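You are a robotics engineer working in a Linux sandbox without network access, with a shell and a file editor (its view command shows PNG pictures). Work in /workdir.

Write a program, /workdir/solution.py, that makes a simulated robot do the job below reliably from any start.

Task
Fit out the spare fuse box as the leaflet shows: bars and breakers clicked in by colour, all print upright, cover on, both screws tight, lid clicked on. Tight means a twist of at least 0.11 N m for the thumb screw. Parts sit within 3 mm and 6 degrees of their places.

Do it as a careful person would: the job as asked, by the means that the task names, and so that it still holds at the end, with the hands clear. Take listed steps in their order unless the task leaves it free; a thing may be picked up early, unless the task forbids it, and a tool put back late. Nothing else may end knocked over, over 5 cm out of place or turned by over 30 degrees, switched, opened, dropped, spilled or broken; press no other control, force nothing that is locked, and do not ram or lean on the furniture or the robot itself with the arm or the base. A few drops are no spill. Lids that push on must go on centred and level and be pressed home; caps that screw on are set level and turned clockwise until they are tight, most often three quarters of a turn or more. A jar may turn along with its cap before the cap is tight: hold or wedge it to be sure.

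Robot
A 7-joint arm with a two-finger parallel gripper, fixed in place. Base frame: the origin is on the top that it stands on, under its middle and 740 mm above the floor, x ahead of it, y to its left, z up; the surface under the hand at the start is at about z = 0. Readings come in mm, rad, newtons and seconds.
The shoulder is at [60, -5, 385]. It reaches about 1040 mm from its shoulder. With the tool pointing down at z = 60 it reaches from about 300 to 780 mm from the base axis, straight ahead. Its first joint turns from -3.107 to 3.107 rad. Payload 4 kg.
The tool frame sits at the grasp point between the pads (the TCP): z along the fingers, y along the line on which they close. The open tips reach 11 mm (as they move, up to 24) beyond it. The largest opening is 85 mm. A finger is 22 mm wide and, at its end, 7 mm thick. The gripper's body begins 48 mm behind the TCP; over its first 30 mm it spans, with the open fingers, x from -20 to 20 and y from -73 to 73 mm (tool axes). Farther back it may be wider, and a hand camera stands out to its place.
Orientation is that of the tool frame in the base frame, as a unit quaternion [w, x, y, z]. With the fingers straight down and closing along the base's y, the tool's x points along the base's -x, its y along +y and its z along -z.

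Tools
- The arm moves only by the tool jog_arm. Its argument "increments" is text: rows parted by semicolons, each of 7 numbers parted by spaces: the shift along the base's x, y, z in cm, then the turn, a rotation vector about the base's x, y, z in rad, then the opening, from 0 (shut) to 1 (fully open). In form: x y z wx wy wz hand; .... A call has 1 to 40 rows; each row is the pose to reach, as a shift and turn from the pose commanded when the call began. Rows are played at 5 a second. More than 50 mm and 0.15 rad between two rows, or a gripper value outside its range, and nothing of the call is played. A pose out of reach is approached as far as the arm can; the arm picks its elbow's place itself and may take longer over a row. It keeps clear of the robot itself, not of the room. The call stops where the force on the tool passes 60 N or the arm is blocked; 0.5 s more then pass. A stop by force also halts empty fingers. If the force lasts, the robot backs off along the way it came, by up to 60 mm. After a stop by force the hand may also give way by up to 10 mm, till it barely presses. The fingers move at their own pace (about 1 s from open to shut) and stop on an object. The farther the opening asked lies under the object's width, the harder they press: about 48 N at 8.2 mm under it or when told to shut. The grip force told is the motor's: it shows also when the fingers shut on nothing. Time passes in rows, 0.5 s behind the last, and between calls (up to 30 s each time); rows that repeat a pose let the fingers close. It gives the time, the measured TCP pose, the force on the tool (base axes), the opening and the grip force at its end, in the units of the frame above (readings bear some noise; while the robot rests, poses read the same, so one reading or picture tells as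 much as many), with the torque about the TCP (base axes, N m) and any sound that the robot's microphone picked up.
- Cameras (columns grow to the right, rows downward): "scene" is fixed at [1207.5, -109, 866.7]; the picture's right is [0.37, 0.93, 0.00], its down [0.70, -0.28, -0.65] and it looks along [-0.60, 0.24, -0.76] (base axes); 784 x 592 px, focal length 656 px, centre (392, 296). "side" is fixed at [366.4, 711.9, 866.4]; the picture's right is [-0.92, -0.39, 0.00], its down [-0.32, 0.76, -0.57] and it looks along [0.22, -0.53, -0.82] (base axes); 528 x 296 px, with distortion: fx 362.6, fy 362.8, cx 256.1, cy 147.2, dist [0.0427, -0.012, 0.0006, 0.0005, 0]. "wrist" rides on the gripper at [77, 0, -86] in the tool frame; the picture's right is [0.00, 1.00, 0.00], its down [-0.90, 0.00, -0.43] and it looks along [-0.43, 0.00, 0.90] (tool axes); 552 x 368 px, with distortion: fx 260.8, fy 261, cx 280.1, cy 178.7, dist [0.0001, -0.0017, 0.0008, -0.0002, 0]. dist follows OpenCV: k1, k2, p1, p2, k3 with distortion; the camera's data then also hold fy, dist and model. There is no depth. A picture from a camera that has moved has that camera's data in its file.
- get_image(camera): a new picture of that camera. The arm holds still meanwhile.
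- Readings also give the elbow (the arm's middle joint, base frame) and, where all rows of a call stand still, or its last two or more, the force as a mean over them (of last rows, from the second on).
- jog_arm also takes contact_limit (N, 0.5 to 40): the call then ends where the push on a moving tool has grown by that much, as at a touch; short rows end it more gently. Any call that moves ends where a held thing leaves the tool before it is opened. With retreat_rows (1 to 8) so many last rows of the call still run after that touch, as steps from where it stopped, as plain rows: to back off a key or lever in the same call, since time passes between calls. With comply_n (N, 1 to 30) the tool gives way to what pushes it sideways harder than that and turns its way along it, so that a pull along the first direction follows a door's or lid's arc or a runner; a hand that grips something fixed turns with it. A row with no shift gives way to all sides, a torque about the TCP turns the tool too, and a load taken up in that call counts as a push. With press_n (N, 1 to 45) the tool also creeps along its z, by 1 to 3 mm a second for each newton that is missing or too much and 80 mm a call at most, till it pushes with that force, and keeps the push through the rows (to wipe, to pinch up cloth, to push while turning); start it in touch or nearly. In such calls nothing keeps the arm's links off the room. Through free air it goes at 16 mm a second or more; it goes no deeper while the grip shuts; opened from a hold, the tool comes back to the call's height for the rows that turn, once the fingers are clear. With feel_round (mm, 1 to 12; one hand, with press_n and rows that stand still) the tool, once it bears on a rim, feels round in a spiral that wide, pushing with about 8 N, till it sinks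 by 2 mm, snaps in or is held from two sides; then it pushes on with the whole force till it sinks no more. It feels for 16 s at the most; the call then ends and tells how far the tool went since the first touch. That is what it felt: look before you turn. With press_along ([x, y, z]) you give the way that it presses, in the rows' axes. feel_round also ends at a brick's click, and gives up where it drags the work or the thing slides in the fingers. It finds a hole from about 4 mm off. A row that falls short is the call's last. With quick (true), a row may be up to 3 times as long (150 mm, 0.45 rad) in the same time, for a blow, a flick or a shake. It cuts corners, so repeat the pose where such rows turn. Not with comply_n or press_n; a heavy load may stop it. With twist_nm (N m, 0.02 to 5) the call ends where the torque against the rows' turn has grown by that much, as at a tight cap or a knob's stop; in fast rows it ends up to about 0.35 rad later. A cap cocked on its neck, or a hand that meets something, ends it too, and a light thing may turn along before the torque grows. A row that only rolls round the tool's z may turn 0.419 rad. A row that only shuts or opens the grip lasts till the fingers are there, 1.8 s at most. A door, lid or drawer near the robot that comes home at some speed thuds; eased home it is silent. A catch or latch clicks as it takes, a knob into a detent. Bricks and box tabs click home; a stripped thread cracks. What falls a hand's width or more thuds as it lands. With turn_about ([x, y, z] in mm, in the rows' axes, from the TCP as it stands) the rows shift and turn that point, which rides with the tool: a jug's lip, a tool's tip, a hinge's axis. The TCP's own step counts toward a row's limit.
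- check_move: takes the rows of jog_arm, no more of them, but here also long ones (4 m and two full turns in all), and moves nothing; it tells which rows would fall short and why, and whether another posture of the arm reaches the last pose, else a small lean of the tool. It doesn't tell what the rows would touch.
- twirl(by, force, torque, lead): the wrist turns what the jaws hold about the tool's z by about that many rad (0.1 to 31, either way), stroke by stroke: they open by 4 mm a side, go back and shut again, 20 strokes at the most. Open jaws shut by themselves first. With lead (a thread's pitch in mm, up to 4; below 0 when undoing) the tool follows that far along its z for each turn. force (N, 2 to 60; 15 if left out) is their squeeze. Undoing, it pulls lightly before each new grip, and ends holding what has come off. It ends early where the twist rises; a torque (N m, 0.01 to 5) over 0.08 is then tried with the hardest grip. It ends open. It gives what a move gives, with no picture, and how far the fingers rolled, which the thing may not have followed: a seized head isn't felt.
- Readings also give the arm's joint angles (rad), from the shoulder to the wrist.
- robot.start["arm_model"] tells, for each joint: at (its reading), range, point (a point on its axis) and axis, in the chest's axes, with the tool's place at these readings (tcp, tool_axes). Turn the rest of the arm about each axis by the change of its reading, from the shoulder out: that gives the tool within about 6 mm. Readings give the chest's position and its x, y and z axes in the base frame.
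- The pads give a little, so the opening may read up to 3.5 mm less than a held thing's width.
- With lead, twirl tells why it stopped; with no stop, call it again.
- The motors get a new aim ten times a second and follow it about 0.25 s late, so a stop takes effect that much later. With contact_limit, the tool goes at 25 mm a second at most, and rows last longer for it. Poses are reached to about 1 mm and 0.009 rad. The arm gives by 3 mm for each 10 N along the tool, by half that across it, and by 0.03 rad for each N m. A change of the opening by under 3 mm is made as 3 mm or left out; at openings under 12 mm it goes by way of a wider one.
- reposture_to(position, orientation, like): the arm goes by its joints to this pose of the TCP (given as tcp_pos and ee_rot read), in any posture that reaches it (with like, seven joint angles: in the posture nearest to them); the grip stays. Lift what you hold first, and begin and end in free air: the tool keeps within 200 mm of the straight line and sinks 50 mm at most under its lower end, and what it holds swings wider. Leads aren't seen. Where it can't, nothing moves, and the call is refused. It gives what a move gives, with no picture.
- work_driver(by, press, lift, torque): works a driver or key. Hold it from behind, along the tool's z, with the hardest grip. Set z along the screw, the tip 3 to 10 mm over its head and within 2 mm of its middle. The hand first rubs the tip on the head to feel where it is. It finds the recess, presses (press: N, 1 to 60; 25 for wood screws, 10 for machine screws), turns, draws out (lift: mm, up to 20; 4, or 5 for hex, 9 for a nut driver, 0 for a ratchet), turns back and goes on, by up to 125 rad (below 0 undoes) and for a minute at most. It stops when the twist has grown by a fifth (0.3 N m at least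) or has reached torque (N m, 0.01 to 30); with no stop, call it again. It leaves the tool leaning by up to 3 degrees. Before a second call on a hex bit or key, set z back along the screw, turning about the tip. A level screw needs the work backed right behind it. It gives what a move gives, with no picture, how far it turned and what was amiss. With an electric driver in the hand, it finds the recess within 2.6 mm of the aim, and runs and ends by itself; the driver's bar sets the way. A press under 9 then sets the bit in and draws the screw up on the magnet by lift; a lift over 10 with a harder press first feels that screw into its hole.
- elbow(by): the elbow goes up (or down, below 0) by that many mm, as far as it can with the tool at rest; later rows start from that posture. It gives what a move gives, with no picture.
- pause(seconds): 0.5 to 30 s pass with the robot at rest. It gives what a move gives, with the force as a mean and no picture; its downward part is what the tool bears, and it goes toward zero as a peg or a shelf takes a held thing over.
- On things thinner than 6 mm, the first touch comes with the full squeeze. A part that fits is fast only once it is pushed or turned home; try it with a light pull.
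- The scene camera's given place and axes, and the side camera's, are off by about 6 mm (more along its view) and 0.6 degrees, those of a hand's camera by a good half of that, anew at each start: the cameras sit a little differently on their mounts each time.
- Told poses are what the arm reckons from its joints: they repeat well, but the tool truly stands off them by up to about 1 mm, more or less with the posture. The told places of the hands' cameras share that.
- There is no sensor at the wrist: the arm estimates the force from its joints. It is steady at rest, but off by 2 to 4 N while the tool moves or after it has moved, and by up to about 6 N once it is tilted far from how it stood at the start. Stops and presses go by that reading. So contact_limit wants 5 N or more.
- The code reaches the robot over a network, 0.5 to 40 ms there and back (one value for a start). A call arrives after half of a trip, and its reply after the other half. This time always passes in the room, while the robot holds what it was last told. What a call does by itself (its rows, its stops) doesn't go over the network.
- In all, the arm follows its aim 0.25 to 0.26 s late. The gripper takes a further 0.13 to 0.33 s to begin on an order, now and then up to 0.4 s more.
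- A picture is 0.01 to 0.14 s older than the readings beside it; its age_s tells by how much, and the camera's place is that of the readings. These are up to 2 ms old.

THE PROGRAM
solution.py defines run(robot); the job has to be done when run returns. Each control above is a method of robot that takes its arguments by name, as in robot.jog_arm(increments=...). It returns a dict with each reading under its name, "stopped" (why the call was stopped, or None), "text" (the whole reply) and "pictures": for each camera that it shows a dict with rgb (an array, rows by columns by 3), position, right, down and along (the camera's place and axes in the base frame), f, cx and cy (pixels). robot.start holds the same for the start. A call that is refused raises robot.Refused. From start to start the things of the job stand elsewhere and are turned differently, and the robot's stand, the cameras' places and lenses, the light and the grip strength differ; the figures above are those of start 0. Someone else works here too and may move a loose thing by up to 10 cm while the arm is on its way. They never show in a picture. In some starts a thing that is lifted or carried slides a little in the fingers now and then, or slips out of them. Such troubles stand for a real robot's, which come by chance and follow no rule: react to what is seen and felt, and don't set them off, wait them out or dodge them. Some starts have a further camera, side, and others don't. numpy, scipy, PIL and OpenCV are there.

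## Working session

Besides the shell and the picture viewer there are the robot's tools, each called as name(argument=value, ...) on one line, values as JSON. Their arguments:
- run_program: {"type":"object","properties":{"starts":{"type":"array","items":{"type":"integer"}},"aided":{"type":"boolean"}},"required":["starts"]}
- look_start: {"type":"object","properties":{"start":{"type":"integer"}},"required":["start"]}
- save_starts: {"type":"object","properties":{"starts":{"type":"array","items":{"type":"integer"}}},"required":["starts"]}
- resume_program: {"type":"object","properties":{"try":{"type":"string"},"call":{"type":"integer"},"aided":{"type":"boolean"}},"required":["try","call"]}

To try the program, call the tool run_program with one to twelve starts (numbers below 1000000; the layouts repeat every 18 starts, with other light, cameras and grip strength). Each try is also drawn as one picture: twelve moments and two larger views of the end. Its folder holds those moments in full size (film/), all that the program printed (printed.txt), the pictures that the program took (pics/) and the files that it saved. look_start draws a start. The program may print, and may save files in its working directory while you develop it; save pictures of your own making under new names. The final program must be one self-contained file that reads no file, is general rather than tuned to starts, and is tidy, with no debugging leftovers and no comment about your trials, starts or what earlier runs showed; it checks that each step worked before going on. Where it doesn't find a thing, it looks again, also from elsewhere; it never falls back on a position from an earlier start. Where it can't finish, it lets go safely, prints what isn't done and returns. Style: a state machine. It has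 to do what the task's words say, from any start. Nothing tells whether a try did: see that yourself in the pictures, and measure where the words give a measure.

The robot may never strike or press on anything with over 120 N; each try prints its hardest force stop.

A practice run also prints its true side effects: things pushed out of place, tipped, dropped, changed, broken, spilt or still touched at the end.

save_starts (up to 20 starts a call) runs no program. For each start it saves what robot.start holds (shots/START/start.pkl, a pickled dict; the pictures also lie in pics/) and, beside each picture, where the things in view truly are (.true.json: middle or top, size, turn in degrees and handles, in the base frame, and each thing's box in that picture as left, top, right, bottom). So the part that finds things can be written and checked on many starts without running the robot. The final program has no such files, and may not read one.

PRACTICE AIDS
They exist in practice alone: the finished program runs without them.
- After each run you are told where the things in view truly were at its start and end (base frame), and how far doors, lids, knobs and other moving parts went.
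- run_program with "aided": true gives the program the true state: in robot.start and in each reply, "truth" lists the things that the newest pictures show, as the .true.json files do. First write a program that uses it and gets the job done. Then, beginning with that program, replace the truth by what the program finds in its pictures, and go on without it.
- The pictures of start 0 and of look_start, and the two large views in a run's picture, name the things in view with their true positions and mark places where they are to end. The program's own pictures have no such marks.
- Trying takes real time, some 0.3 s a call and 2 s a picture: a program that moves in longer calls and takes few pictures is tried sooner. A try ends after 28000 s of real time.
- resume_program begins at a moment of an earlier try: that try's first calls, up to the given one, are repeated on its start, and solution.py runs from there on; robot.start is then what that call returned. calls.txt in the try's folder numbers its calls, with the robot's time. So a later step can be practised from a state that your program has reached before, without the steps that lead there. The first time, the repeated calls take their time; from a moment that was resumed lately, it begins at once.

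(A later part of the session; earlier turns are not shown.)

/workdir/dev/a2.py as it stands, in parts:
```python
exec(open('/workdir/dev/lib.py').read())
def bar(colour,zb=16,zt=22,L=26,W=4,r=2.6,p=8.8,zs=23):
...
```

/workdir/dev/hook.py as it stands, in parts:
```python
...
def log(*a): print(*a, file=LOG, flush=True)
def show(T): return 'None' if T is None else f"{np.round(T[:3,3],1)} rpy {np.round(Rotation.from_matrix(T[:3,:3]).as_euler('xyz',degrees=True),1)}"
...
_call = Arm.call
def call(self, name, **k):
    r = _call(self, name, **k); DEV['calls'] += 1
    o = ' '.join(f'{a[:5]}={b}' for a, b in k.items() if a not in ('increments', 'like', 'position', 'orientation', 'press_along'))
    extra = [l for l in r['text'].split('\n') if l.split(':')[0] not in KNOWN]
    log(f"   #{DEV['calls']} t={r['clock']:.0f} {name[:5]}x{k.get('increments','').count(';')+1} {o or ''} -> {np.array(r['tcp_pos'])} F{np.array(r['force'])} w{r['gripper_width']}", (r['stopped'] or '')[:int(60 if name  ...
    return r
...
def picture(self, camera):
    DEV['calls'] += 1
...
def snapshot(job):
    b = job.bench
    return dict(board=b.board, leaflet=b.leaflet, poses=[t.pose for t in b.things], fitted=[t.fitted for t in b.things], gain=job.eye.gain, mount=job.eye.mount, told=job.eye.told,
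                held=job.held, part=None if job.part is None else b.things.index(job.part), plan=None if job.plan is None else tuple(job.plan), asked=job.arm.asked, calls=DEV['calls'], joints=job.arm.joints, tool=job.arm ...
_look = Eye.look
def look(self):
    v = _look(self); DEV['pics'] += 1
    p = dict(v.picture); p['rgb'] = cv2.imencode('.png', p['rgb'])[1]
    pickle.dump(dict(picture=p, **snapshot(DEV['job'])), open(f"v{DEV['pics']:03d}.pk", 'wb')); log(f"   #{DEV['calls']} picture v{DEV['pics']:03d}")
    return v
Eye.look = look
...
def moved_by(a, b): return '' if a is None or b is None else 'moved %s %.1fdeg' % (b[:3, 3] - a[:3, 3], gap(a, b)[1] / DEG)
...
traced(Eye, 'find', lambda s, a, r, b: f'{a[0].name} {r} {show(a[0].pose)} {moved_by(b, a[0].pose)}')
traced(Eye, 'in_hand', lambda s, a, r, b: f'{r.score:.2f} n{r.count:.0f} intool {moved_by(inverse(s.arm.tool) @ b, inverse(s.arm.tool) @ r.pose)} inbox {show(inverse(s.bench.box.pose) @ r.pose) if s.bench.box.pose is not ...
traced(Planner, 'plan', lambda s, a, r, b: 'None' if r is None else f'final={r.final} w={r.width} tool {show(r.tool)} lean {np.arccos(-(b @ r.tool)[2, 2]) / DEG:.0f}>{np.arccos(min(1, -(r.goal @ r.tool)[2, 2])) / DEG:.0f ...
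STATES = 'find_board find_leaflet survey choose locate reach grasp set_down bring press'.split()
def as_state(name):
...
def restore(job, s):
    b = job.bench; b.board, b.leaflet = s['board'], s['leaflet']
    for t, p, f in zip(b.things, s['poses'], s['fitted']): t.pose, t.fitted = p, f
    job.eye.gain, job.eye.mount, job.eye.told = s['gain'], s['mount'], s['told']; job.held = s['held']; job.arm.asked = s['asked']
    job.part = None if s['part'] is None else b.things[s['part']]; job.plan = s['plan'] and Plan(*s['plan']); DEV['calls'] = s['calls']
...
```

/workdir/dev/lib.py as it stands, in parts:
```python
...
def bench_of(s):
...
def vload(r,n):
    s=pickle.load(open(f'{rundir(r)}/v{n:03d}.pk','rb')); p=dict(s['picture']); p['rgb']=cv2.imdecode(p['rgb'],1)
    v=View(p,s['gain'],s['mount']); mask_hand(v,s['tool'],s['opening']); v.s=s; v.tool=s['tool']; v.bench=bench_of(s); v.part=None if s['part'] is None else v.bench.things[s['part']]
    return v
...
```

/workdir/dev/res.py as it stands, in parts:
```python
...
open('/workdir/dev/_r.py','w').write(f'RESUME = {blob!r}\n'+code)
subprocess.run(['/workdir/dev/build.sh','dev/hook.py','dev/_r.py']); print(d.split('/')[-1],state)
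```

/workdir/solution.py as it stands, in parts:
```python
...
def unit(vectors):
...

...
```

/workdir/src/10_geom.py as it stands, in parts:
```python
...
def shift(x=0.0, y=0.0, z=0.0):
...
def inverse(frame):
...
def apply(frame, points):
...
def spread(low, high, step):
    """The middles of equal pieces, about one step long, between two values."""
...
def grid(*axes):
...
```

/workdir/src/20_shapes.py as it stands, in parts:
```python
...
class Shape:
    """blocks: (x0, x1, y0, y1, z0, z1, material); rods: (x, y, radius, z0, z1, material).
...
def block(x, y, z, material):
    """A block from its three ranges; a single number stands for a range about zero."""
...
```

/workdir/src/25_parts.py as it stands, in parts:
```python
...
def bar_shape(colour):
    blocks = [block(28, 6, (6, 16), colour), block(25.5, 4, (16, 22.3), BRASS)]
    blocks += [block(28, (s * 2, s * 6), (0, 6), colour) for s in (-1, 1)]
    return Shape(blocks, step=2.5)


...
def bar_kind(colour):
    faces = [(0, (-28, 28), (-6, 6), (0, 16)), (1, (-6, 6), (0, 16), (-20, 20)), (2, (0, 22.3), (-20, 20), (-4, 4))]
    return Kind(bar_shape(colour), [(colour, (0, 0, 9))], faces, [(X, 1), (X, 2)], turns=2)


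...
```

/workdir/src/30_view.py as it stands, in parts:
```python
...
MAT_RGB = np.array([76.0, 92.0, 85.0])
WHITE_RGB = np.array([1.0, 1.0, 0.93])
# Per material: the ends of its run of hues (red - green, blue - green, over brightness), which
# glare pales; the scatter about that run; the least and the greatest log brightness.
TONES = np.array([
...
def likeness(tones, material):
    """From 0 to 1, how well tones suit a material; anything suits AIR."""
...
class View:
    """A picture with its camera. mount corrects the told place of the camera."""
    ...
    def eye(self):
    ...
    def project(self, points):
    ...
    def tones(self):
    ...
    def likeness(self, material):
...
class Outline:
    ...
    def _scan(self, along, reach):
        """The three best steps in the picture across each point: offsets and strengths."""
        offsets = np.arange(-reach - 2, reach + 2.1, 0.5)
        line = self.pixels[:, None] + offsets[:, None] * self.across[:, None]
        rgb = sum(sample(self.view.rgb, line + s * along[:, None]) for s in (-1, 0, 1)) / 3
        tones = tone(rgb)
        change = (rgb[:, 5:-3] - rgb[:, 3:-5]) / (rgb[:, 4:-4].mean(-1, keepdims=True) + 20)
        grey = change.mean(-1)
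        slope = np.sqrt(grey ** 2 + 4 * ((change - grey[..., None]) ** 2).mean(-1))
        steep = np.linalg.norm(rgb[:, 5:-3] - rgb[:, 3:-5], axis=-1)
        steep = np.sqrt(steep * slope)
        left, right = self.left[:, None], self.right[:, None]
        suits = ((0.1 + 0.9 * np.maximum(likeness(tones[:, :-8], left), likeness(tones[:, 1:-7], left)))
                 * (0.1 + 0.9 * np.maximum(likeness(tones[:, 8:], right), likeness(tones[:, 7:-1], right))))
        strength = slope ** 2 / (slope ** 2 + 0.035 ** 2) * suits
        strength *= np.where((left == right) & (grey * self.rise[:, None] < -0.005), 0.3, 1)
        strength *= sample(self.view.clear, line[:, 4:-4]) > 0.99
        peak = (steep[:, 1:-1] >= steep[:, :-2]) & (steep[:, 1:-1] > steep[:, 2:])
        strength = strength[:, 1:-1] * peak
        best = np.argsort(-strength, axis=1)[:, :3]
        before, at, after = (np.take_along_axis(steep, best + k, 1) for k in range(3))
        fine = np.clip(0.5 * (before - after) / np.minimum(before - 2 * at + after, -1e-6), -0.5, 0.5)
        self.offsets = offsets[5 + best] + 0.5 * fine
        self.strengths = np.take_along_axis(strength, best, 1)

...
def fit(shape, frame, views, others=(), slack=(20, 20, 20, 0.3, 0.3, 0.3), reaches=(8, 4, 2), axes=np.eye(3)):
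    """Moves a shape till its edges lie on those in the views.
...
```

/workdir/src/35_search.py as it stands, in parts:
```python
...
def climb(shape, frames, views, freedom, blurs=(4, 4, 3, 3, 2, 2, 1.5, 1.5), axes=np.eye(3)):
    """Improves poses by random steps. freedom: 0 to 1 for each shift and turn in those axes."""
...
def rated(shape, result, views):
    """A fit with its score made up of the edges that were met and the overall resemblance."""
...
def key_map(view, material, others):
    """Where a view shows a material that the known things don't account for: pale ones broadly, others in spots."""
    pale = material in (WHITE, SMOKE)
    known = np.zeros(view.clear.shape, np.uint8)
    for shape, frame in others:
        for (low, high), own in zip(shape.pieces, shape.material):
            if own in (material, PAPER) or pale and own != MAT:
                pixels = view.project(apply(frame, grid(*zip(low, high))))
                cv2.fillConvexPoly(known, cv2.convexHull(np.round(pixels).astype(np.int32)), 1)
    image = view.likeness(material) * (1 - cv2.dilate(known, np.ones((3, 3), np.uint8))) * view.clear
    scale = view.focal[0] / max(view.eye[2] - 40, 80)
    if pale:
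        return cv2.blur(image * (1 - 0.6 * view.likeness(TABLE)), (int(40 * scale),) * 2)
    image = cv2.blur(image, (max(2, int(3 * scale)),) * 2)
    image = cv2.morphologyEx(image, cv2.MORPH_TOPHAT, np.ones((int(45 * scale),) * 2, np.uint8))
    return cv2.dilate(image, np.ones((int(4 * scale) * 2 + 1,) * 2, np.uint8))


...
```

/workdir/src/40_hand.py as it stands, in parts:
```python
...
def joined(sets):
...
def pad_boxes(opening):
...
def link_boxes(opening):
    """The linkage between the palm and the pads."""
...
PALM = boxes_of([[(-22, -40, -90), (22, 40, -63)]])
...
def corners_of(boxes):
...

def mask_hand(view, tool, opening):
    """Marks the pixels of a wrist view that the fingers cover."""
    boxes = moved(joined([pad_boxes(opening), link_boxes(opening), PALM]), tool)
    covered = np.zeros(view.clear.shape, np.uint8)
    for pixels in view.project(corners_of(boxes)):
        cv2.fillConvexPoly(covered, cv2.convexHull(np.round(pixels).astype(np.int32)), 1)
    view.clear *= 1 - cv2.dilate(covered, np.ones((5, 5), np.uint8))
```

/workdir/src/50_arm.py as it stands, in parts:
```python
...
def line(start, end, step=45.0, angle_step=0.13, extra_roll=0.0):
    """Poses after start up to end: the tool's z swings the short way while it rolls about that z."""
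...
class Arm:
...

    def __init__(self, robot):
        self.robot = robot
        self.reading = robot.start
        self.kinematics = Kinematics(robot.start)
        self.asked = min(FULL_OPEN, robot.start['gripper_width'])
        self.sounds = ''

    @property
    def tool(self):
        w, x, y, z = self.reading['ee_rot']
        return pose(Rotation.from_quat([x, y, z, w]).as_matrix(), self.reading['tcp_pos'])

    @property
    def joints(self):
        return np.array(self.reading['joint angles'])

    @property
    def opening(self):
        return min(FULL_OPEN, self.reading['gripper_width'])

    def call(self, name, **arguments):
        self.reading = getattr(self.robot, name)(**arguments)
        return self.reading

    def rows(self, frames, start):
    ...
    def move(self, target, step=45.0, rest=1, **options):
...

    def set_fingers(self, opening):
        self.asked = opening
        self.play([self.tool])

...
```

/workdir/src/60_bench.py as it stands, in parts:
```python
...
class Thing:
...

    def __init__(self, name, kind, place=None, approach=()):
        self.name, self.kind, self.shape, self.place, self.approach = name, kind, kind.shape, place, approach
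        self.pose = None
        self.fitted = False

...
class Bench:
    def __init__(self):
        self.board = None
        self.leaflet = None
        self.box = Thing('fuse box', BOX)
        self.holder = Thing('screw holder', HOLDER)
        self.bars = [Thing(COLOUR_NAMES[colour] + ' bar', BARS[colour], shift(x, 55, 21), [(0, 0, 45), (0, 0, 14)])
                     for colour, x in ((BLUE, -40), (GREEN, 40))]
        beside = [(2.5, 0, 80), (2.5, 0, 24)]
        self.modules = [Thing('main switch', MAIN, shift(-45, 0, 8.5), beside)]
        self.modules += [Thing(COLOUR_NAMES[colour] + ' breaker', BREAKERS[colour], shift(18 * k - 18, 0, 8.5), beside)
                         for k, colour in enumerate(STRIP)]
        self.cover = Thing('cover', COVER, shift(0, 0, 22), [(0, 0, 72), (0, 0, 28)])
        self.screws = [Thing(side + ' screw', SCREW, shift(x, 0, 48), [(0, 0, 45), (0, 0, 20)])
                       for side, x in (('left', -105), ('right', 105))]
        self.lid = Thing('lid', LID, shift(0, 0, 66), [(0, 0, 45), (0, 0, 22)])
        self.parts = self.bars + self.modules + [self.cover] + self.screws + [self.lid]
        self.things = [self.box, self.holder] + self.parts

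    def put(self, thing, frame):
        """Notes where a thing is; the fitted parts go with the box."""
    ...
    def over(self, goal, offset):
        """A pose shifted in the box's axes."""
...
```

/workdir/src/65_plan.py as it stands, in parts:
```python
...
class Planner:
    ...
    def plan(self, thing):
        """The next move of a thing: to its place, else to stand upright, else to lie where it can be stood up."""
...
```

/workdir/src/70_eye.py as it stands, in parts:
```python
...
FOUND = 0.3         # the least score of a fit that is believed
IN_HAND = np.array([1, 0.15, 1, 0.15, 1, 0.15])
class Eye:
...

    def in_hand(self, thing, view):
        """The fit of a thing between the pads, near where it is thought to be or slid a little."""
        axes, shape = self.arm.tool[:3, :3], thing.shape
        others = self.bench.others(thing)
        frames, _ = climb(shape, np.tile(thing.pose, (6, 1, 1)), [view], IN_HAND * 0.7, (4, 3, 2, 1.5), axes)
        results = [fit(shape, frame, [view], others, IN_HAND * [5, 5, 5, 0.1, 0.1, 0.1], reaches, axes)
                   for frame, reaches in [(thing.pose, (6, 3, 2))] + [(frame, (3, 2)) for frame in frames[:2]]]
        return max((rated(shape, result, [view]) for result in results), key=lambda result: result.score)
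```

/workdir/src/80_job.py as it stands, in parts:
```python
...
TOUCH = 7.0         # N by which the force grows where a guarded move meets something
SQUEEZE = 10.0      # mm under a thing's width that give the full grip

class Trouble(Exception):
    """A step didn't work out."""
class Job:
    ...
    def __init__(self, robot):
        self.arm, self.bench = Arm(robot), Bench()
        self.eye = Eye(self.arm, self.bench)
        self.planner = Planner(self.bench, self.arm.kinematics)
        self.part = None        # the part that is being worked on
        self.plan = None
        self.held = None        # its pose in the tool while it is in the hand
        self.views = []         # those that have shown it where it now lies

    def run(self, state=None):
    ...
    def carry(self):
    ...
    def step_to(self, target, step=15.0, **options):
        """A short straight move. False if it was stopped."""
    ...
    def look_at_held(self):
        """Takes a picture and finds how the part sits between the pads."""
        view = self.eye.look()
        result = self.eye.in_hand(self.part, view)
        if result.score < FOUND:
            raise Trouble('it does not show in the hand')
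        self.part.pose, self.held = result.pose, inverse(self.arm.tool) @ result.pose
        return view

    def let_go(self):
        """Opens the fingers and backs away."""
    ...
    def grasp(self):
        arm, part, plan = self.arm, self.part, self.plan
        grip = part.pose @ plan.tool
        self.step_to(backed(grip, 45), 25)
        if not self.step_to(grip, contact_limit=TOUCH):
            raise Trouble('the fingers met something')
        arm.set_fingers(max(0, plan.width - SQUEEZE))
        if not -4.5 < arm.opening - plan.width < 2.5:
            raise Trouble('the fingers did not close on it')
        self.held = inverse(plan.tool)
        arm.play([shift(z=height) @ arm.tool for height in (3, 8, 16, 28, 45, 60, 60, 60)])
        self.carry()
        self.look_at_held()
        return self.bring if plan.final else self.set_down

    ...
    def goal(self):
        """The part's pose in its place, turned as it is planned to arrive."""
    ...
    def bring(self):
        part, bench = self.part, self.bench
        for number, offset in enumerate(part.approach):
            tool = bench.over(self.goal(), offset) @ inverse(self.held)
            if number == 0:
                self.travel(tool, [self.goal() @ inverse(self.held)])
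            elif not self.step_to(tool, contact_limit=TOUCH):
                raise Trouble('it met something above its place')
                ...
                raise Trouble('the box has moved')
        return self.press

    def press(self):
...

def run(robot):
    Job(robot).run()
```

```bash
cd /workdir; python3 - <<'E'
p='src/25_parts.py'; s=open(p).read()
s=s.replace("block(25.5, 4, (16, 22.3), BRASS)]","block(26, 3.8, (16, 22), BRASS)]")
s=s.replace("    return Shape(blocks, step=2.5)","    return Shape(blocks, [(x, 0, 2.5, 22, 23, STEEL) for x in spread(-26, 26, 8.7)], step=2.2)")
s=s.replace("(2, (0, 22.3), (-20, 20), (-4, 4))","(2, (0, 23), (-20, 20), (-4, 4))")
open(p,'w').write(s)
p='src/30_view.py'; s=open(p).read()
s=s.replace('''        suits = ((0.1 + 0.9 * np.maximum(likeness(tones[:, :-8], left), likeness(tones[:, 1:-7], left)))
                 * (0.1 + 0.9 * np.maximum(likeness(tones[:, 8:], right), likeness(tones[:, 7:-1], right))))
''','''        least = np.where(tones[..., 2] > GLARE, 0.6, 0.1)
        on_left, on_right = (least + (1 - least) * likeness(tones, side) for side in (left, right))
        suits = np.maximum(on_left[:, :-8], on_left[:, 1:-7]) * np.maximum(on_right[:, 8:], on_right[:, 7:-1])
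''')
s=s.replace("WHITE_RGB = np.array([1.0, 1.0, 0.93])\n","WHITE_RGB = np.array([1.0, 1.0, 0.93])\nGLARE = 5.4     # log brightness from which a pixel's colour tells little\n")
open(p,'w').write(s)
p='src/40_hand.py'; s=open(p).read()
i=s.index('def mask_hand')
s=s[:i]+'''def silhouette(view, solids, margin):
    """1 at the pixels that convex solids, given by their corners, cover or come near."""
    covered = np.zeros(view.clear.shape, np.uint8)
    for pixels in view.project(solids):
        cv2.fillConvexPoly(covered, cv2.convexHull(np.round(pixels).astype(np.int32)), 1)
    return cv2.dilate(covered, np.ones((2 * margin + 1,) * 2, np.uint8))


def mask_hand(view, tool, opening, held=None):
    """Marks the pixels of a wrist view that the hand covers. held: the corners of a thing between the pads."""
    fingers = silhouette(view, apply(tool, corners_of(joined([pad_boxes(opening), link_boxes(opening)]))), 2)
    if held is not None:
        between = np.clip(held, [-80, -opening / 2, -40], [60, opening / 2, 100])
        fingers *= 1 - silhouette(view, apply(tool, between[None]), 5)
    view.clear *= (1 - fingers) * (1 - silhouette(view, apply(tool, corners_of(PALM)), 2))
'''
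open(p,'w').write(s)
p='src/35_search.py'; s=open(p).read()
s=s.replace('''    known = np.zeros(view.clear.shape, np.uint8)
    for shape, frame in others:
        for (low, high), own in zip(shape.pieces, shape.material):
            if own in (material, PAPER) or pale and own != MAT:
                pixels = view.project(apply(frame, grid(*zip(low, high))))
                cv2.fillConvexPoly(known, cv2.convexHull(np.round(pixels).astype(np.int32)), 1)
    image = view.likeness(material) * (1 - cv2.dilate(known, np.ones((3, 3), np.uint8))) * view.clear
''','''    known = [apply(frame, grid(*piece.T)) for shape, frame in others for piece, own in zip(shape.pieces, shape.material)
             if own in (material, PAPER) or pale and own != MAT]
    image = view.likeness(material) * (1 - silhouette(view, np.reshape(known, (-1, 8, 3)), 1)) * view.clear
''')
open(p,'w').write(s)
p='src/70_eye.py'; s=open(p).read()
s=s.replace('''    def look(self):
        view = View(self.picture('wrist'), self.gain, self.mount)
        mask_hand(view, self.arm.tool, self.arm.opening)
        return view
''','''    def look(self, held=None):
        """A new view. held: the thing between the pads, if any."""
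        view, tool = View(self.picture('wrist'), self.gain, self.mount), self.arm.tool
        mask_hand(view, tool, self.arm.opening, held and apply(inverse(tool) @ held.pose, held.shape.corners))
        return view
''')
i=s.index('    def in_hand')
s=s[:i]+'''    def in_hand(self, thing, view):
        """The fit of a thing between the pads, and whether it has slid from where it was thought to be."""
        axes, shape, others = self.arm.tool[:3, :3], thing.shape, self.bench.others(thing)
        stayed = rated(shape, fit(shape, thing.pose, [view], others, [0.5] * 3 + [0.012] * 3, (3, 2), axes), [view])
        frames, scores = climb(shape, np.tile(thing.pose, (10, 1, 1)), [view], IN_HAND, (5, 5, 4, 3, 2, 1.5), axes)
        slid = max((rated(shape, fit(shape, frame, [view], others, IN_HAND * [4, 4, 4, 0.1, 0.1, 0.1], (4, 2, 2), axes), [view])
                    for frame in [thing.pose, *frames[np.argsort(-scores)[:3]]]), key=lambda result: result.score)
        return (slid, True) if slid.score > stayed.score + 0.08 else (stayed, False)
'''
open(p,'w').write(s)
p='src/80_job.py'; s=open(p).read()
s=s.replace('''        view = self.eye.look()
        result = self.eye.in_hand(self.part, view)
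        if result.score < FOUND:
            raise Trouble('it does not show in the hand')
        self.part.pose, self.held = result.pose, inverse(self.arm.tool) @ result.pose
        return view
''','''        self.part.pose = self.arm.tool @ self.gripped
        view = self.eye.look(self.part)
        result, slid = self.eye.in_hand(self.part, view)
        if result.score < FOUND:
            raise Trouble('it does not show in the hand')
        self.part.pose, self.held = result.pose, inverse(self.arm.tool) @ result.pose
        if slid:
            self.gripped = self.held
        return view
''')
s=s.replace("        self.held = inverse(plan.tool)\n","        self.held = self.gripped = inverse(plan.tool)\n")
s=s.replace("        self.views = []  ","        self.gripped = None     # that pose as it was when the fingers shut, or after the last slide\n        self.views = []  ")
open(p,'w').write(s)
p='dev/hook.py'; s=open(p).read()
s=s.replace("def look(self):\n    v = _look(self)","def look(self, *a):\n    v = _look(self, *a)")
s=s.replace("held=job.held, ","held=job.held, gripped=job.gripped, ").replace("job.held = s['held'];","job.held = s['held']; job.gripped = s.get('gripped', s['held']);")
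s=s.replace("lambda s, a, r, b: f'{r.score:.2f} n{r.count:.0f} intool {moved_by(inverse(s.arm.tool) @ b, inverse(s.arm.tool) @ r.pose)} inbox {show(inverse(s.bench.box.pose) @ r.pose) if s.bench.box.pose is not None else None}'","lambda s, a, r, b: f'{\"SLID \" * r[1]}{r[0].score:.2f} n{r[0].count:.0f} intool {moved_by(inverse(s.arm.tool) @ b, inverse(s.arm.tool) @ r[0].pose)} inbox {show(inverse(s.bench.box.pose) @ r[0].pose) if s.bench.box.pose is not None else None}'")
open(p,'w').write(s)
p='dev/lib.py'; s=open(p).read()
s=s.replace("mask_hand(v,s['tool'],s['opening']); v.s=s; v.tool=s['tool']; v.bench=bench_of(s); v.part=None if s['part'] is None else v.bench.things[s['part']]","v.s=s; v.tool=s['tool']; v.bench=bench_of(s); v.part=None if s['part'] is None else v.bench.things[s['part']]; mask_hand(v,s['tool'],s['opening'],None if s['held'] is None else apply(s['held'],v.part.shape.corners))")
open(p,'w').write(s)
E
cat > dev/xlib.py <<'E'
def rows(job, pts, **k):
    a = job.arm
    r = a.call('jog_arm', increments='; '.join(' '.join(f'{v:.4f}' for v in [*(np.array(p) / 10), 0, 0, 0, a.asked / 85]) for p in pts), **k)
    job.carry(); return r
def safe_look(job):
    try: job.look_at_held()
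    except Trouble as e: log(e)
E
cat dev/xlib.py - > dev/x1.py <<'E'
def main(job):
    a = job.arm
    job.gripped = job.held = inverse(job.plan.tool); job.carry()
    job.bring()
    job.step_to(shift(z=7) @ job.goal() @ inverse(job.held))
    for i in range(16): rows(job, [(0, 0, -1.5 if i < 8 else -2.5)] * 3)
    safe_look(job)
    for i in range(14): rows(job, [(0, 0, 3)] * 3)
    safe_look(job)
E
python3 dev/res.py 007 48 47 dev/x1.py
```

```text
007_start1 bring
```

resume_program(try="007_start1", call=47)

```text
start 1: the program ran to its end; ended at 137 s after 37 calls; force stops 0; side effects: fb neutral is still touched; picture: runs/009_start1/film.png
truly, at the start (base frame, mm): spare fuse box middle [593.0, 56.0, 39.0], turned 135.0 degrees; fuse box cover middle [862.0, -83.0, 36.0], turned 135.0 degrees; blue neutral bar middle [761.0, 130.0, 16.0], turned -54.0 degrees; green earth bar middle [647.0, 217.0, 16.0], turned 94.0 degrees; wide main switch module middle [378.0, 450.0, 26.0], turned 135.0 degrees; six amp breaker middle [367.0, 304.0, 48.0], turned 135.0 degrees; ten amp breaker middle [463.0, 209.0, 48.0], turned 135.0 degrees; twenty amp breaker middle [481.0, 349.0, 48.0], turned 135.0 degrees; twenty-five amp breaker middle [415.0, 257.0, 48.0], turned 135.0 degrees; thirty-two amp breaker middle [434.0, 396.0, 48.0], turned 135.0 degrees; thumb screw middle [404.0, 96.0, 20.0], turned 146.0 degrees; thumb screw middle [276.0, 114.0, 10.0], turned 163.0 degrees; smoked lid middle [754.0, -217.0, 20.0], turned -22.0 degrees; fuse box leaflet middle [390.0, -135.0, 133.0], turned 141.0 degrees
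truly, at the end (base frame, mm): spare fuse box middle [593.0, 56.0, 49.0], turned 135.0 degrees; fuse box cover middle [863.0, -83.0, 36.0], turned 135.0 degrees; blue neutral bar middle [583.0, -11.0, 57.0], turned 135.0 degrees; green earth bar middle [647.0, 217.0, 16.0], turned 94.0 degrees; wide main switch module middle [378.0, 450.0, 26.0], turned 135.0 degrees; six amp breaker middle [367.0, 304.0, 48.0], turned 135.0 degrees; ten amp breaker middle [463.0, 209.0, 48.0], turned 135.0 degrees; twenty amp breaker middle [481.0, 349.0, 48.0], turned 135.0 degrees; twenty-five amp breaker middle [416.0, 257.0, 48.0], turned 135.0 degrees; thirty-two amp breaker middle [434.0, 396.0, 48.0], turned 135.0 degrees; thumb screw middle [403.0, 98.0, 20.0], turned 112.0 degrees; thumb screw middle [276.0, 114.0, 10.0], turned 163.0 degrees; smoked lid middle [755.0, -217.0, 20.0], turned -22.0 degrees; fuse box board middle [618.0, 81.0, 13.0], turned 135.0 degrees; fuse box leaflet middle [390.0, -135.0, 133.0], turned 141.0 degrees
```

```bash
cd /workdir; cat runs/009*/log.txt | cut -c1-200 | sed 's/  */ /g'
```

```text
== bring blue bar #47 t=98 real=78
 #48 t=100 jog_ax7 -> [583.6 -9.4 100.4] F[ 0.8 0.5 -0.6] w56.0 
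 #49 picture v001
 in_hand 0.54 n202 intool moved [ 0.5 -0.22 0.59] 0.6deg inbox [-39.5 54.7 65.6] rpy [-0.6 0.3 -0.3] (0.1s)
 refit fuse box x1 0.66 n496 moved [-0.07 0.4 -0.23] 0.2deg (0.1s)
 #50 t=102 jog_ax4 conta=7.0 -> [584. -9.6 69.5] F[ 0.4 -0.8 -0.7] w56.0 
 #51 picture v002
 in_hand 0.56 n202 intool moved [0.63 0. 0.48] 0.7deg inbox [-40.2 54.7 35. ] rpy [-0.2 -0.2 0.1] (0.1s)
 refit fuse box x1 0.59 n384 moved [ 0.17 0.03 -0.02] 0.1deg (0.1s)
 #52 t=104 jog_ax2 -> [584.8 -9.5 62.7] F[-1.1 -0.6 1.4] w56.0 
 #53 t=105 jog_ax3 -> [584.3 -9.5 61.6] F[-0.8 -0.2 1.1] w56.0 
 #54 t=106 jog_ax3 -> [584.6 -9.7 59.9] F[-0.9 -0.7 0.9] w56.0 
 #55 t=107 jog_ax3 -> [584. -9.5 58.1] F[ 0.9 -0.2 0.1] w56.0 
 #56 t=108 jog_ax3 -> [584.3 -9.8 57.4] F[ 1.1 -0.4 0.7] w56.0 
 #57 t=109 jog_ax3 -> [584.3 -9.8 57.2] F[ 0. -0.5 3.6] w56.0 
 #58 t=110 jog_ax3 -> [584.4 -9.8 57.1] F[-0.8 -0.5 5.7] w56.0 
 #59 t=111 jog_ax3 -> [584.5 -9.8 56.9] F[-1.2 -0.4 7.5] w56.0 
 #60 t=112 jog_ax3 -> [584.6 -9.9 56.8] F[-2.7 -0.5 11.3] w56.0 
 #61 t=114 jog_ax3 -> [584.6 -9.9 56.5] F[-4.2 -0.3 14.9] w56.0 
 #62 t=115 jog_ax3 -> [584.1 -9.8 55.3] F[-6.2 -0.7 18.3] w56.0 ['heard: snap']
 #63 t=116 jog_ax3 -> [584.2 -9.8 55.2] F[-7.5 -0.6 22.1] w56.0 
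 #64 t=117 jog_ax3 -> [584.3 -9.8 55.2] F[-8.9 -0.6 25.8] w56.0 
 #65 t=118 jog_ax3 -> [584.3 -9.6 54.3] F[-10.6 -0.9 29.4] w56.0 
 #66 t=119 jog_ax3 -> [584.4 -9.6 54.1] F[-12.7 -1.2 34.4] w56.0 
 #67 t=120 jog_ax3 -> [584.6 -9.5 53.8] F[-13.9 -1.2 37.9] w56.0 
 #68 t=121 jog_ax3 -> [584.8 -9.7 53.3] F[-14.9 -1.1 40.7] w56.0 
 #69 picture v003
 in_hand 0.52 n202 intool moved [-0.24 -0.52 -0.98] 1.0deg inbox [-40.3 55.4 20.3] rpy [-0.3 0. 0.2] (0.1s)
 #70 t=123 jog_ax3 -> [584.9 -9.7 53.3] F[-11.3 -1.3 34.2] w56.0 
 #71 t=124 jog_ax3 -> [584.9 -9.7 53.3] F[-9.3 -1.3 28.6] w56.0 
 #72 t=125 jog_ax3 -> [585. -9.7 53.3] F[-7. -1.3 22.7] w56.0 
 #73 t=126 jog_ax3 -> [585. -9.7 53.3] F[-5. -1.2 17.1] w56.0 
 #74 t=127 jog_ax3 -> [585. -9.7 53.3] F[-3. -1.3 11.4] w56.0 
 #75 t=128 jog_ax3 -> [585.1 -9.7 53.3] F[-0.8 -1.2 5.8] w56.0 
 #76 t=129 jog_ax3 -> [585. -9.7 53.3] F[ 2.7 -1.3 0.3] w56.0 
 #77 t=130 jog_ax3 -> [585. -9.7 53.3] F[ 5.4 -1.2 -5.4] w56.0 
 #78 t=132 jog_ax3 -> [583.6 -9.7 53.4] F[ 3.5 -1.6 -10.1] w56.0 
 #79 t=133 jog_ax3 -> [583.4 -9. 56.5] F[ 0.2 -0.3 -15.1] w56.0 
 #80 t=134 jog_ax3 -> [584.1 -8.6 59.4] F[ 0.2 1.1 -15. ] w56.0 
 #81 t=135 jog_ax3 -> [584.2 -9.1 62.5] F[ -1.3 1.1 -13.3] w56.0 
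 #82 t=136 jog_ax3 -> [583.9 -8.7 65.7] F[ -0.6 2.1 -13.5] w56.0 
 #83 t=137 jog_ax3 -> [584.5 -9.5 68.8] F[ -0.5 3.3 -13.1] w56.0 
 #84 picture v004
 in_hand 0.53 n202 intool moved [-0.67 -0.59 -0.14] 0.9deg inbox [-39.9 56. 35. ] rpy [ 1.7 -0.1 -0.2] (0.1s)
```

```bash
cd /workdir; python3 - <<'E'
p='src/50_arm.py'; s=open(p).read()
s=s.replace("        self.sounds = ''\n","        self.heard = ''\n")
s=s.replace('''        self.reading = getattr(self.robot, name)(**arguments)
''','''        self.reading = getattr(self.robot, name)(**arguments)
        self.heard += ' '.join(line for line in self.reading['text'].splitlines() if line.startswith('heard'))
''')
s=s.replace('''    def call(self, name''','''    @property
    def force(self):
        return np.array(self.reading.get('mean force', self.reading['force']))

    def call(self, name''')
s=s.replace('''    def set_fingers(self''','''    def nudge(self, offset):
        """Shifts the commanded pose, from which the tool stands off while it bears on something."""
        return self.move(shift(*offset) @ self.tool, 8, rest=2)

    def set_fingers(self''')
open(p,'w').write(s)
p='src/80_job.py'; s=open(p).read()
i=s.index('        return self.press\n'); j=s.index('\n\ndef run(robot)')
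s=s[:i]+'''        return self.seat

    def seat(self):
        """Lowers the part till it bears; where it lands on an edge, tries again a little aside."""
        arm, part, bench = self.arm, self.part, self.bench
        tool, height = self.goal() @ inverse(self.held), part.approach[-1][2] - 3
        for aside in FEEL:
            self.step_to(bench.over(tool, (*aside, height + 1.5)), 5)
            self.step_to(bench.over(tool, (*aside, -4)), 2, contact_limit=TOUCH)
            height = arm.tool[2, 3] - tool[2, 3]
            if height < part.proud:
                return self.press if part.snaps else self.leave
            self.step_to(shift(z=2) @ arm.tool)
        raise Trouble('it does not go into its place')

    def push(self, most):
        """Presses straight down, giving way to the sides, till something snaps; then takes the load off."""
        arm = self.arm
        arm.heard = ''
        arm.nudge((0, 0, 1))
        aim, zero, top = arm.tool[:3, 3], arm.force, arm.tool[2, 3]
        inward = -unit(aim * [1, 1, 0])
        while 'snap' not in arm.heard and arm.force[2] - zero[2] < most and arm.tool[2, 3] > top - 9:
            bearing = arm.force[2] - zero[2] > 3
            offset = 0.2 * (arm.force - zero) * [1, 1, 0] * bearing + 0.8 * inward * bearing - 3 * Z
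            aim = aim + offset
            if not arm.nudge(offset):
                aim = arm.tool[:3, 3]
                break
        arm.nudge(arm.tool[:3, 3] - aim)
        self.carry()
        return 'snap' in arm.heard

    def press(self):
        if not self.push(48):
            raise Trouble('it did not click')
        return self.leave

    def leave(self):
        part, bench = self.part, self.bench
        self.look_at_held()
        self.let_go()
        part.fitted = True
        bench.put(bench.box, bench.box.pose)
        return self.choose
'''+s[j:]
s=s.replace("SQUEEZE = 10.0 ","FEEL = [(0, 0), (0, 0.8), (0, -0.8), (0.8, 0), (-0.8, 0), (0, 1.6), (0, -1.6), (1, 1), (-1, -1), (1, -1), (-1, 1)]\nSQUEEZE = 10.0 ")
open(p,'w').write(s)
p='src/60_bench.py'; s=open(p).read()
s=s.replace('''approach=()):
        self.name, self.kind, self.shape, self.place, self.approach = name, kind, kind.shape, place, approach
''','''approach=(), proud=3.8, snaps=True):
        self.name, self.kind, self.shape = name, kind, kind.shape
        self.place, self.approach, self.proud, self.snaps = place, approach, proud, snaps
''')
s=s.replace("[(0, 0, 72), (0, 0, 28)])","[(0, 0, 72), (0, 0, 28)], 2.0, False)").replace("[(0, 0, 45), (0, 0, 20)])","[(0, 0, 45), (0, 0, 20)], 12.5, False)")
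open(p,'w').write(s)
E
sed -i "s/set_down bring press'/set_down bring seat press leave'/" dev/hook.py
python3 dev/res.py 007 48 47; sed -i 's/^def main(job): job.run(job.bring)/def main(job):\n    job.gripped = job.held = inverse(job.plan.tool); job.carry(); job.run(job.bring)/' solution.py; tail -2 solution.py | cut -c1-200
cat > dev/lg.sh <<'E'
#!/bin/sh
# lg.sh run [from-pattern] : brief log
cat /workdir/runs/$1*/log.txt | sed -n "/${2:-.}/,\$p" | grep -v "picture v\|jog_ax[0-9]*  -> [^F]*F[^w]*w[0-9.]* *$\|== choose" | sed 's/  */ /g; s/\[ /[/g; s/ \]/]/g; s/([0-9].[0-9]s)//' | cut -c1-${3:-200}
E
chmod +x dev/lg.sh
```

```text
007_start1 bring
def main(job):
    job.gripped = job.held = inverse(job.plan.tool); job.carry(); job.run(job.bring)
```

resume_program(try="007_start1", call=47)

```text
start 1: the program ran to its end; ended at 562 s after 292 calls; force stops 0; side effects: fb cover is still touched; picture: runs/010_start1/film.png
truly, at the start (base frame, mm): spare fuse box middle [593.0, 56.0, 39.0], turned 135.0 degrees; fuse box cover middle [862.0, -83.0, 36.0], turned 135.0 degrees; blue neutral bar middle [761.0, 130.0, 16.0], turned -54.0 degrees; green earth bar middle [647.0, 217.0, 16.0], turned 94.0 degrees; wide main switch module middle [378.0, 450.0, 26.0], turned 135.0 degrees; six amp breaker middle [367.0, 304.0, 48.0], turned 135.0 degrees; ten amp breaker middle [463.0, 209.0, 48.0], turned 135.0 degrees; twenty amp breaker middle [481.0, 349.0, 48.0], turned 135.0 degrees; twenty-five amp breaker middle [415.0, 257.0, 48.0], turned 135.0 degrees; thirty-two amp breaker middle [434.0, 396.0, 48.0], turned 135.0 degrees; thumb screw middle [404.0, 96.0, 20.0], turned 146.0 degrees; thumb screw middle [276.0, 114.0, 10.0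], turned 163.0 degrees; smoked lid middle [754.0, -217.0, 20.0], turned -22.0 degrees; fuse box leaflet middle [390.0, -135.0, 133.0], turned 141.0 degrees
truly, at the end (base frame, mm): spare fuse box middle [593.0, 56.0, 39.0], turned 135.0 degrees; fuse box cover middle [834.0, -91.0, 36.0], turned 135.0 degrees; green earth bar middle [526.0, 45.0, 42.0], turned -46.0 degrees; wide main switch module middle [625.0, 25.0, 56.0], turned 135.0 degrees; six amp breaker middle [606.0, 44.0, 56.0], turned 136.0 degrees; ten amp breaker middle [593.0, 56.0, 56.0], turned 136.0 degrees; twenty amp breaker middle [580.0, 69.0, 56.0], turned 136.0 degrees; twenty-five amp breaker middle [568.0, 81.0, 56.0], turned 136.0 degrees; thirty-two amp breaker middle [555.0, 94.0, 56.0], turned 136.0 degrees; thumb screw middle [403.0, 98.0, 20.0], turned 112.0 degrees; thumb screw middle [276.0, 114.0, 10.0], turned 163.0 degrees; smoked lid middle [755.0, -217.0, 20.0], turned -22.0 degrees; fuse box board middle [618.0, 81.0, 13.0], turned 135.0 degrees
se(job.plan.tool); job.carry(); job.run(job.bring)
                                                                  ~~~~~~~^^^^^^^^^^^
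  File "solution.py", line 1512, in run
    state = state()
  File "solution.py", line 1793, in g
    return f(self)
  File "solution.py", line 1655, in grasp
    raise Trouble('the fingers did not close on it')
<run_path>.Trouble: the fingers did not close on it
```

```bash
cd /workdir; dev/lg.sh 010 | tail -90
```

```text
== locate blue breaker #249 t=421 real=400
 refit blue breaker x2 0.67 n397 moved [1.1 -0.31 0.43] 0.3deg 
 find blue breaker True [480.5 347.3 10.] rpy [-0.2 0.4 135.5] moved [1.29 0.07 1.41] 0.6deg 
== reach blue breaker #253 t=426 real=405
 plan final=True w=45.0 tool [4. 0. 73.2] rpy [180. 0. 0.] lean 0>0 goal [579. 67.4 18.4] rpy [0.2 0.1 135.4] 
 refit blue breaker x1 0.61 n219 moved [-0.18 0.18 -0.13] 0.1deg 
 refit blue breaker x3 0.71 n616 moved [-0.07 0.05 -0.16] 0.1deg 
== grasp blue breaker #255 t=429 real=410
 #257 t=433 jog_ax4 conta=7.0 -> [476.9 350.1 82.6] F[0.7 -0.8 0.8] w54.9 
 in_hand 0.48 n204 intool moved [0.51 -1.21 0.82] 0.5deg inbox [284.9 -128.9 60.3] rpy [0. 0.8 0.2] 
== bring blue breaker #260 t=436 real=419
 in_hand 0.47 n204 intool moved [0.45 -1.08 0.33] 0.5deg inbox [20.7 -0.1 88.4] rpy [0.1 -0.3 -0.] 
 refit fuse box x1 0.55 n536 moved [0.27 -0.02 -0.04] 0.1deg 
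 #263 t=444 jog_ax5 conta=7.0 -> [575.3 71.9 115.7] F[-0.5 -1.8 -1.4] w44.8 
 in_hand 0.54 n201 intool moved [0.24 -1.45 0.58] 0.6deg inbox [20.3 0.6 32.1] rpy [0.1 -0.1 -0.3] 
 refit fuse box x1 0.53 n472 moved [-0.24 0.14 0.05] 0.1deg 
== seat blue breaker #264 t=444 real=431
 #266 t=448 jog_ax15 conta=7.0 -> [577.6 71. 93.7] F[0.1 -1.1 0.5] w44.8 stopped in row 14: the force on the tool changed by as much 
== press blue breaker #266 t=448 real=438
 #271 t=454 jog_ax3 -> [576.7 71.1 92.7] F[-0.3 0.2 15.8] w44.8 ['heard: snap']
== leave blue breaker #272 t=455 real=454
 in_hand 0.49 n202 intool moved [0.3 -1.44 0.38] 0.8deg inbox [17.6 -0.4 9.3] rpy [-0. 0.7 0.2] 
== locate yellow breaker #275 t=458 real=458
 refit yellow breaker x2 0.61 n398 moved [0.74 -0.17 -0.09] 0.2deg 
 find yellow breaker True [414.7 255.1 9.2] rpy [-0.1 0.4 135.5] moved [1.45 -0.21 -0.41] 0.9deg 
== reach yellow breaker #279 t=462 real=463
 plan final=True w=45.0 tool [4. 0. 73.2] rpy [180. 0. 0.] lean 0>0 goal [566.2 80.1 18.4] rpy [0.1 0.1 135.5] 
 refit yellow breaker x1 0.64 n219 moved [0.53 -0.33 -0.05] 0.1deg 
 refit yellow breaker x3 0.70 n616 moved [0.16 -0.09 0.12] 0.0deg 
== grasp yellow breaker #281 t=466 real=468
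 #283 t=470 jog_ax4 conta=7.0 -> [412.5 258.2 82.3] F[2.1 1.1 0.1] w54.9 
 in_hand 0.45 n205 intool moved [0.3 -1.11 0.39] 0.1deg inbox [266.6 -17.6 59.5] rpy [0.1 0.2 -0.1] 
== bring yellow breaker #286 t=473 real=476
 in_hand 0.42 n202 intool moved [0.12 -1.19 0.31] 0.2deg inbox [38.4 0.1 88.6] rpy [-0.2 0.3 0.1] 
 refit fuse box x1 0.55 n511 moved [-0.03 -0.12 0.14] 0.0deg 
 #289 t=480 jog_ax5 conta=7.0 -> [562.9 84.8 115.5] F[0.5 -2.4 -0.6] w44.8 
 in_hand 0.43 n205 intool moved [0.38 -1.03 0.25] 0.1deg inbox [38.1 0.3 32.] rpy [0.2 -0.2 0.1] 
 refit fuse box x1 0.49 n442 moved [-0.08 0.07 0.07] 0.0deg 
== seat yellow breaker #290 t=480 real=488
 #292 t=485 jog_ax15 conta=7.0 -> [564.2 83.4 92.3] F[1.2 0.2 0.5] w44.8 stopped in row 14: the force on the tool changed by as much 
== press yellow breaker #292 t=485 real=494
 #299 t=493 jog_ax3 -> [564.5 83.5 91.3] F[1.3 -1.7 25.4] w44.8 ['heard: snap']
== leave yellow breaker #300 t=494 real=513
 in_hand 0.42 n199 intool moved [0.7 -1.46 0.17] 0.4deg inbox [35.2 -0.3 7.9] rpy [-0.1 0.3 -0.1] 
== locate purple breaker #303 t=497 real=517
 refit purple breaker x2 0.64 n397 moved [1.35 -0.37 0.45] 0.1deg 
 find purple breaker True [433. 394.3 10.2] rpy [-0. 0.5 135.6] moved [1.43 -0.1 1.75] 0.5deg 
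== reach purple breaker #307 t=502 real=523
 plan final=True w=45.0 tool [4. 0. 73.2] rpy [180. 0. 0.] lean 1>0 goal [553.3 92.7 18.6] rpy [0.1 0.1 135.5] 
 refit purple breaker x1 0.59 n219 moved [0.19 -0.16 -0.11] 0.2deg 
 refit purple breaker x3 0.68 n616 moved [0.05 -0.05 -0.01] 0.1deg 
== grasp purple breaker #309 t=506 real=528
 #311 t=509 jog_ax5 conta=7.0 -> [429.3 398. 82.8] F[1. -1. 0.4] w54.9 
 in_hand 0.41 n203 intool moved [-0.66 -1.03 -0.07] 0.3deg inbox [350.9 -129.6 60.5] rpy [0.4 0.7 -0.4] 
== bring purple breaker #314 t=513 real=536
 in_hand 0.41 n204 intool moved [-0.38 -0.53 -0.09] 0.2deg inbox [56.5 -0.1 88.7] rpy [-0.6 -0.2 0.4] 
 refit fuse box x1 0.51 n528 moved [0.24 -0.35 -0.1] 0.0deg 
 #317 t=520 jog_ax5 conta=7.0 -> [549.4 98.4 115.7] F[1.2 -1.7 -0.9] w44.8 
 in_hand 0.47 n203 intool moved [-0.45 -1.02 -0.07] 0.4deg inbox [56.5 -0.1 32.6] rpy [0.2 -0.1 -0.4] 
 refit fuse box x1 0.46 n482 moved [0.41 0.31 0.03] 0.0deg 
== seat purple breaker #318 t=520 real=548
 #320 t=524 jog_ax15 conta=7.0 -> [550.8 97.1 92.8] F[0.7 0.7 2.] w44.8 stopped in row 13: the force on the tool changed by as much 
== press purple breaker #320 t=524 real=554
 #324 t=529 jog_ax3 -> [550.8 96.9 91.7] F[-0.3 0.8 14.2] w44.8 ['heard: snap']
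== leave purple breaker #325 t=530 real=565
 in_hand 0.48 n192 intool moved [-0.49 -0.71 -0.06] 0.2deg inbox [54. 0. 8.6] rpy [-0.1 0.3 0.3] 
== locate cover #328 t=533 real=569
 refit cover x2 0.71 n904 moved [0.16 -0.11 -0.44] 0.2deg 
 find cover True [861. -84.8 10.] rpy [0. -0.1 135.4] moved [0.16 -0.11 -0.44] 0.2deg 
== reach cover #333 t=545 real=580
 plan final=True w=54.0 tool [10.1 0. 63.4] rpy [180. 30. 0.] lean 30>30 goal [592.4 54.8 32.1] rpy [0.1 0.1 135.5] 
 refit cover x1 0.67 n338 moved [0.18 -0.06 0.16] 0.1deg 
 refit cover x3 0.76 n1242 moved [0.07 -0.02 0.03] 0.1deg 
== grasp cover #336 t=557 real=591
 #338 t=560 jog_ax5 conta=7.0 -> [853.4 -77.7 73.3] F[0.1 -0.2 1.4] w64.1 
Traceback (most recent call last):
 File "solution.py", line 1814, in run
 try: main(job)
 ~~~~^^^^^
 File "solution.py", line 1819, in main
 job.gripped = job.held = inverse(job.plan.tool); job.carry(); job.run(job.bring)
 ~~~~~~~^^^^^^^^^^^
 File "solution.py", line 1512, in run
 state = state()
 File "solution.py", line 1793, in g
 return f(self)
 File "solution.py", line 1655, in grasp
 raise Trouble('the fingers did not close on it')
<run_path>.Trouble: the fingers did not close on it
```

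```bash
cd /workdir; grep -A12 "== reach cover" runs/010*/log.txt | cut -c1-160; grep "snap\|== press" runs/010*/log.txt | cut -c1-110 | paste - - | sed 's/  */ /g'; grep "plan \|SLID" runs/010*/log.txt | cut -c1-170 | head; ls runs/010*/v*.pk | tail -1; ls runs/010*/film
```

```text
== reach cover #333 t=545 real=580
   plan final=True w=54.0 tool [10.1  0.  63.4] rpy [180.  30.   0.] lean 30>30 goal [592.4  54.8  32.1] rpy [  0.1   0.1 135.5] (1.5s)
   #334 t=552 jog_ax22  -> [814.2 -91.7 191.1] F[-0.9  0.4 -0.9] w64.1  
   #335 t=557 jog_ax20  -> [837.4 -61.8 160.1] F[0.1 0.4 1.9] w64.1  
   #336 picture v075
   refit cover x1 0.67 n338 moved [ 0.18 -0.06  0.16] 0.1deg (0.1s)
   refit cover x3 0.76 n1242 moved [ 0.07 -0.02  0.03] 0.1deg (0.1s)
== grasp cover #336 t=557 real=591
   #337 t=558 jog_ax3  -> [846.  -68.8 117.4] F[ 0.  -1.   2.1] w64.1  
   #338 t=560 jog_ax5 conta=7.0 -> [853.4 -77.7  73.3] F[ 0.1 -0.2  1.4] w64.1  
   #339 t=562 jog_ax1  -> [853.8 -77.6  73.9] F[ 0.8 -0.2  2.5] w44.0  
Traceback (most recent call last):
  File "solution.py", line 1814, in run
== press blue bar #53 t=106 real=13	 #59 t=113 jog_ax3 -> [583.9 -9.9 55.5] F[-1.1 -1.8 21.5] w56.0 ['heard: snap']
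== press green bar #118 t=211 real=124	 #125 t=219 jog_ax3 -> [527.1 46.9 55.2] F[ 1.5 1.5 23.7] w56.0 ['heard: snap']
== press main switch #184 t=325 real=254	 #191 t=333 jog_ax3 -> [623.3 25.1 90.4] F[-3.1 -0.1 28.5] w44.8 ['heard: snap']
== press green breaker #213 t=370 real=321	 #218 t=376 jog_ax3 -> [602.5 45.9 92. ] F[-0.2 -2.1 14.9] w44.8 ['heard: snap']
== press red breaker #239 t=410 real=379	 #245 t=417 jog_ax3 -> [590.3 57.9 91.8] F[ 0.2 -2.2 21.3] w44.8 ['heard: snap']
== press blue breaker #266 t=448 real=438	 #271 t=454 jog_ax3 -> [576.7 71.1 92.7] F[-0.3 0.2 15.8] w44.8 ['heard: snap']
== press yellow breaker #292 t=485 real=494	 #299 t=493 jog_ax3 -> [564.5 83.5 91.3] F[ 1.3 -1.7 25.4] w44.8 ['heard: snap']
== press purple breaker #320 t=524 real=554	 #324 t=529 jog_ax3 -> [550.8 96.9 91.7] F[-0.3 0.8 14.2] w44.8 ['heard: snap']
   plan final=False w=23.0 tool [ 0.  19.9 11.5] rpy [-90.   0. 180.] lean 1>0 goal [661.3 193.   16. ] rpy [ 90.    0.  -44.9] (1.6s)
   plan final=False w=56.0 tool [ 0.  17.4 24.1] rpy [180.   37.5  90. ] lean 52>38 goal [670.9 167.2  10. ] rpy [ -0.   -0.  135.1] (0.2s)
   plan final=True w=56.0 tool [ 0.   4.  24.2] rpy [180.  -0. -90.] lean 3>0 goal [524.5  43.9  30.9] rpy [ -0.3  -0.1 -44.4] (0.1s)
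   in_hand SLID 0.45 n200 intool moved [1.85 0.22 1.66] 6.4deg inbox [40.7 56.9 34.1] rpy [  -5.9    1.5 -178.3] (0.1s)
   plan final=False w=45.0 tool [15.9  0.  64.6] rpy [180.  -82.5 180. ] lean 4>8 goal [485.  317.1  27.8] rpy [-177.4  -90.   -47.5] (1.3s)
   plan final=False w=45.0 tool [10.2  0.  75.1] rpy [180.   37.5   0. ] lean 53>38 goal [564.6 273.1  10. ] rpy [  -0.     0.  -112.4] (0.2s)
   plan final=True w=45.0 tool [-0.   0.  73.2] rpy [180.   0. 180.] lean 0>0 goal [623.6  23.7  17.6] rpy [  0.1  -0.1 135.5] (0.1s)
   plan final=True w=45.0 tool [ 4.   0.  73.2] rpy [180.   0.   0.] lean 0>0 goal [604.4  42.3  18.3] rpy [  0.3   0.  135.4] (1.1s)
   plan final=True w=45.0 tool [ 4.   0.  73.2] rpy [180.   0.   0.] lean 0>0 goal [591.6  54.9  18.5] rpy [  0.2   0.  135.4] (1.3s)
   plan final=True w=45.0 tool [ 4.   0.  73.2] rpy [180.   0.   0.] lean 0>0 goal [579.   67.4  18.4] rpy [  0.2   0.1 135.4] (1.3s)
runs/010_start1/v075.pk
00_96s.png
01_114s.png
02_137s.png
03_165s.png
04_195s.png
05_233s.png
06_260s.png
07_306s.png
08_362s.png
09_429s.png
10_506s.png
11_562s.png
```

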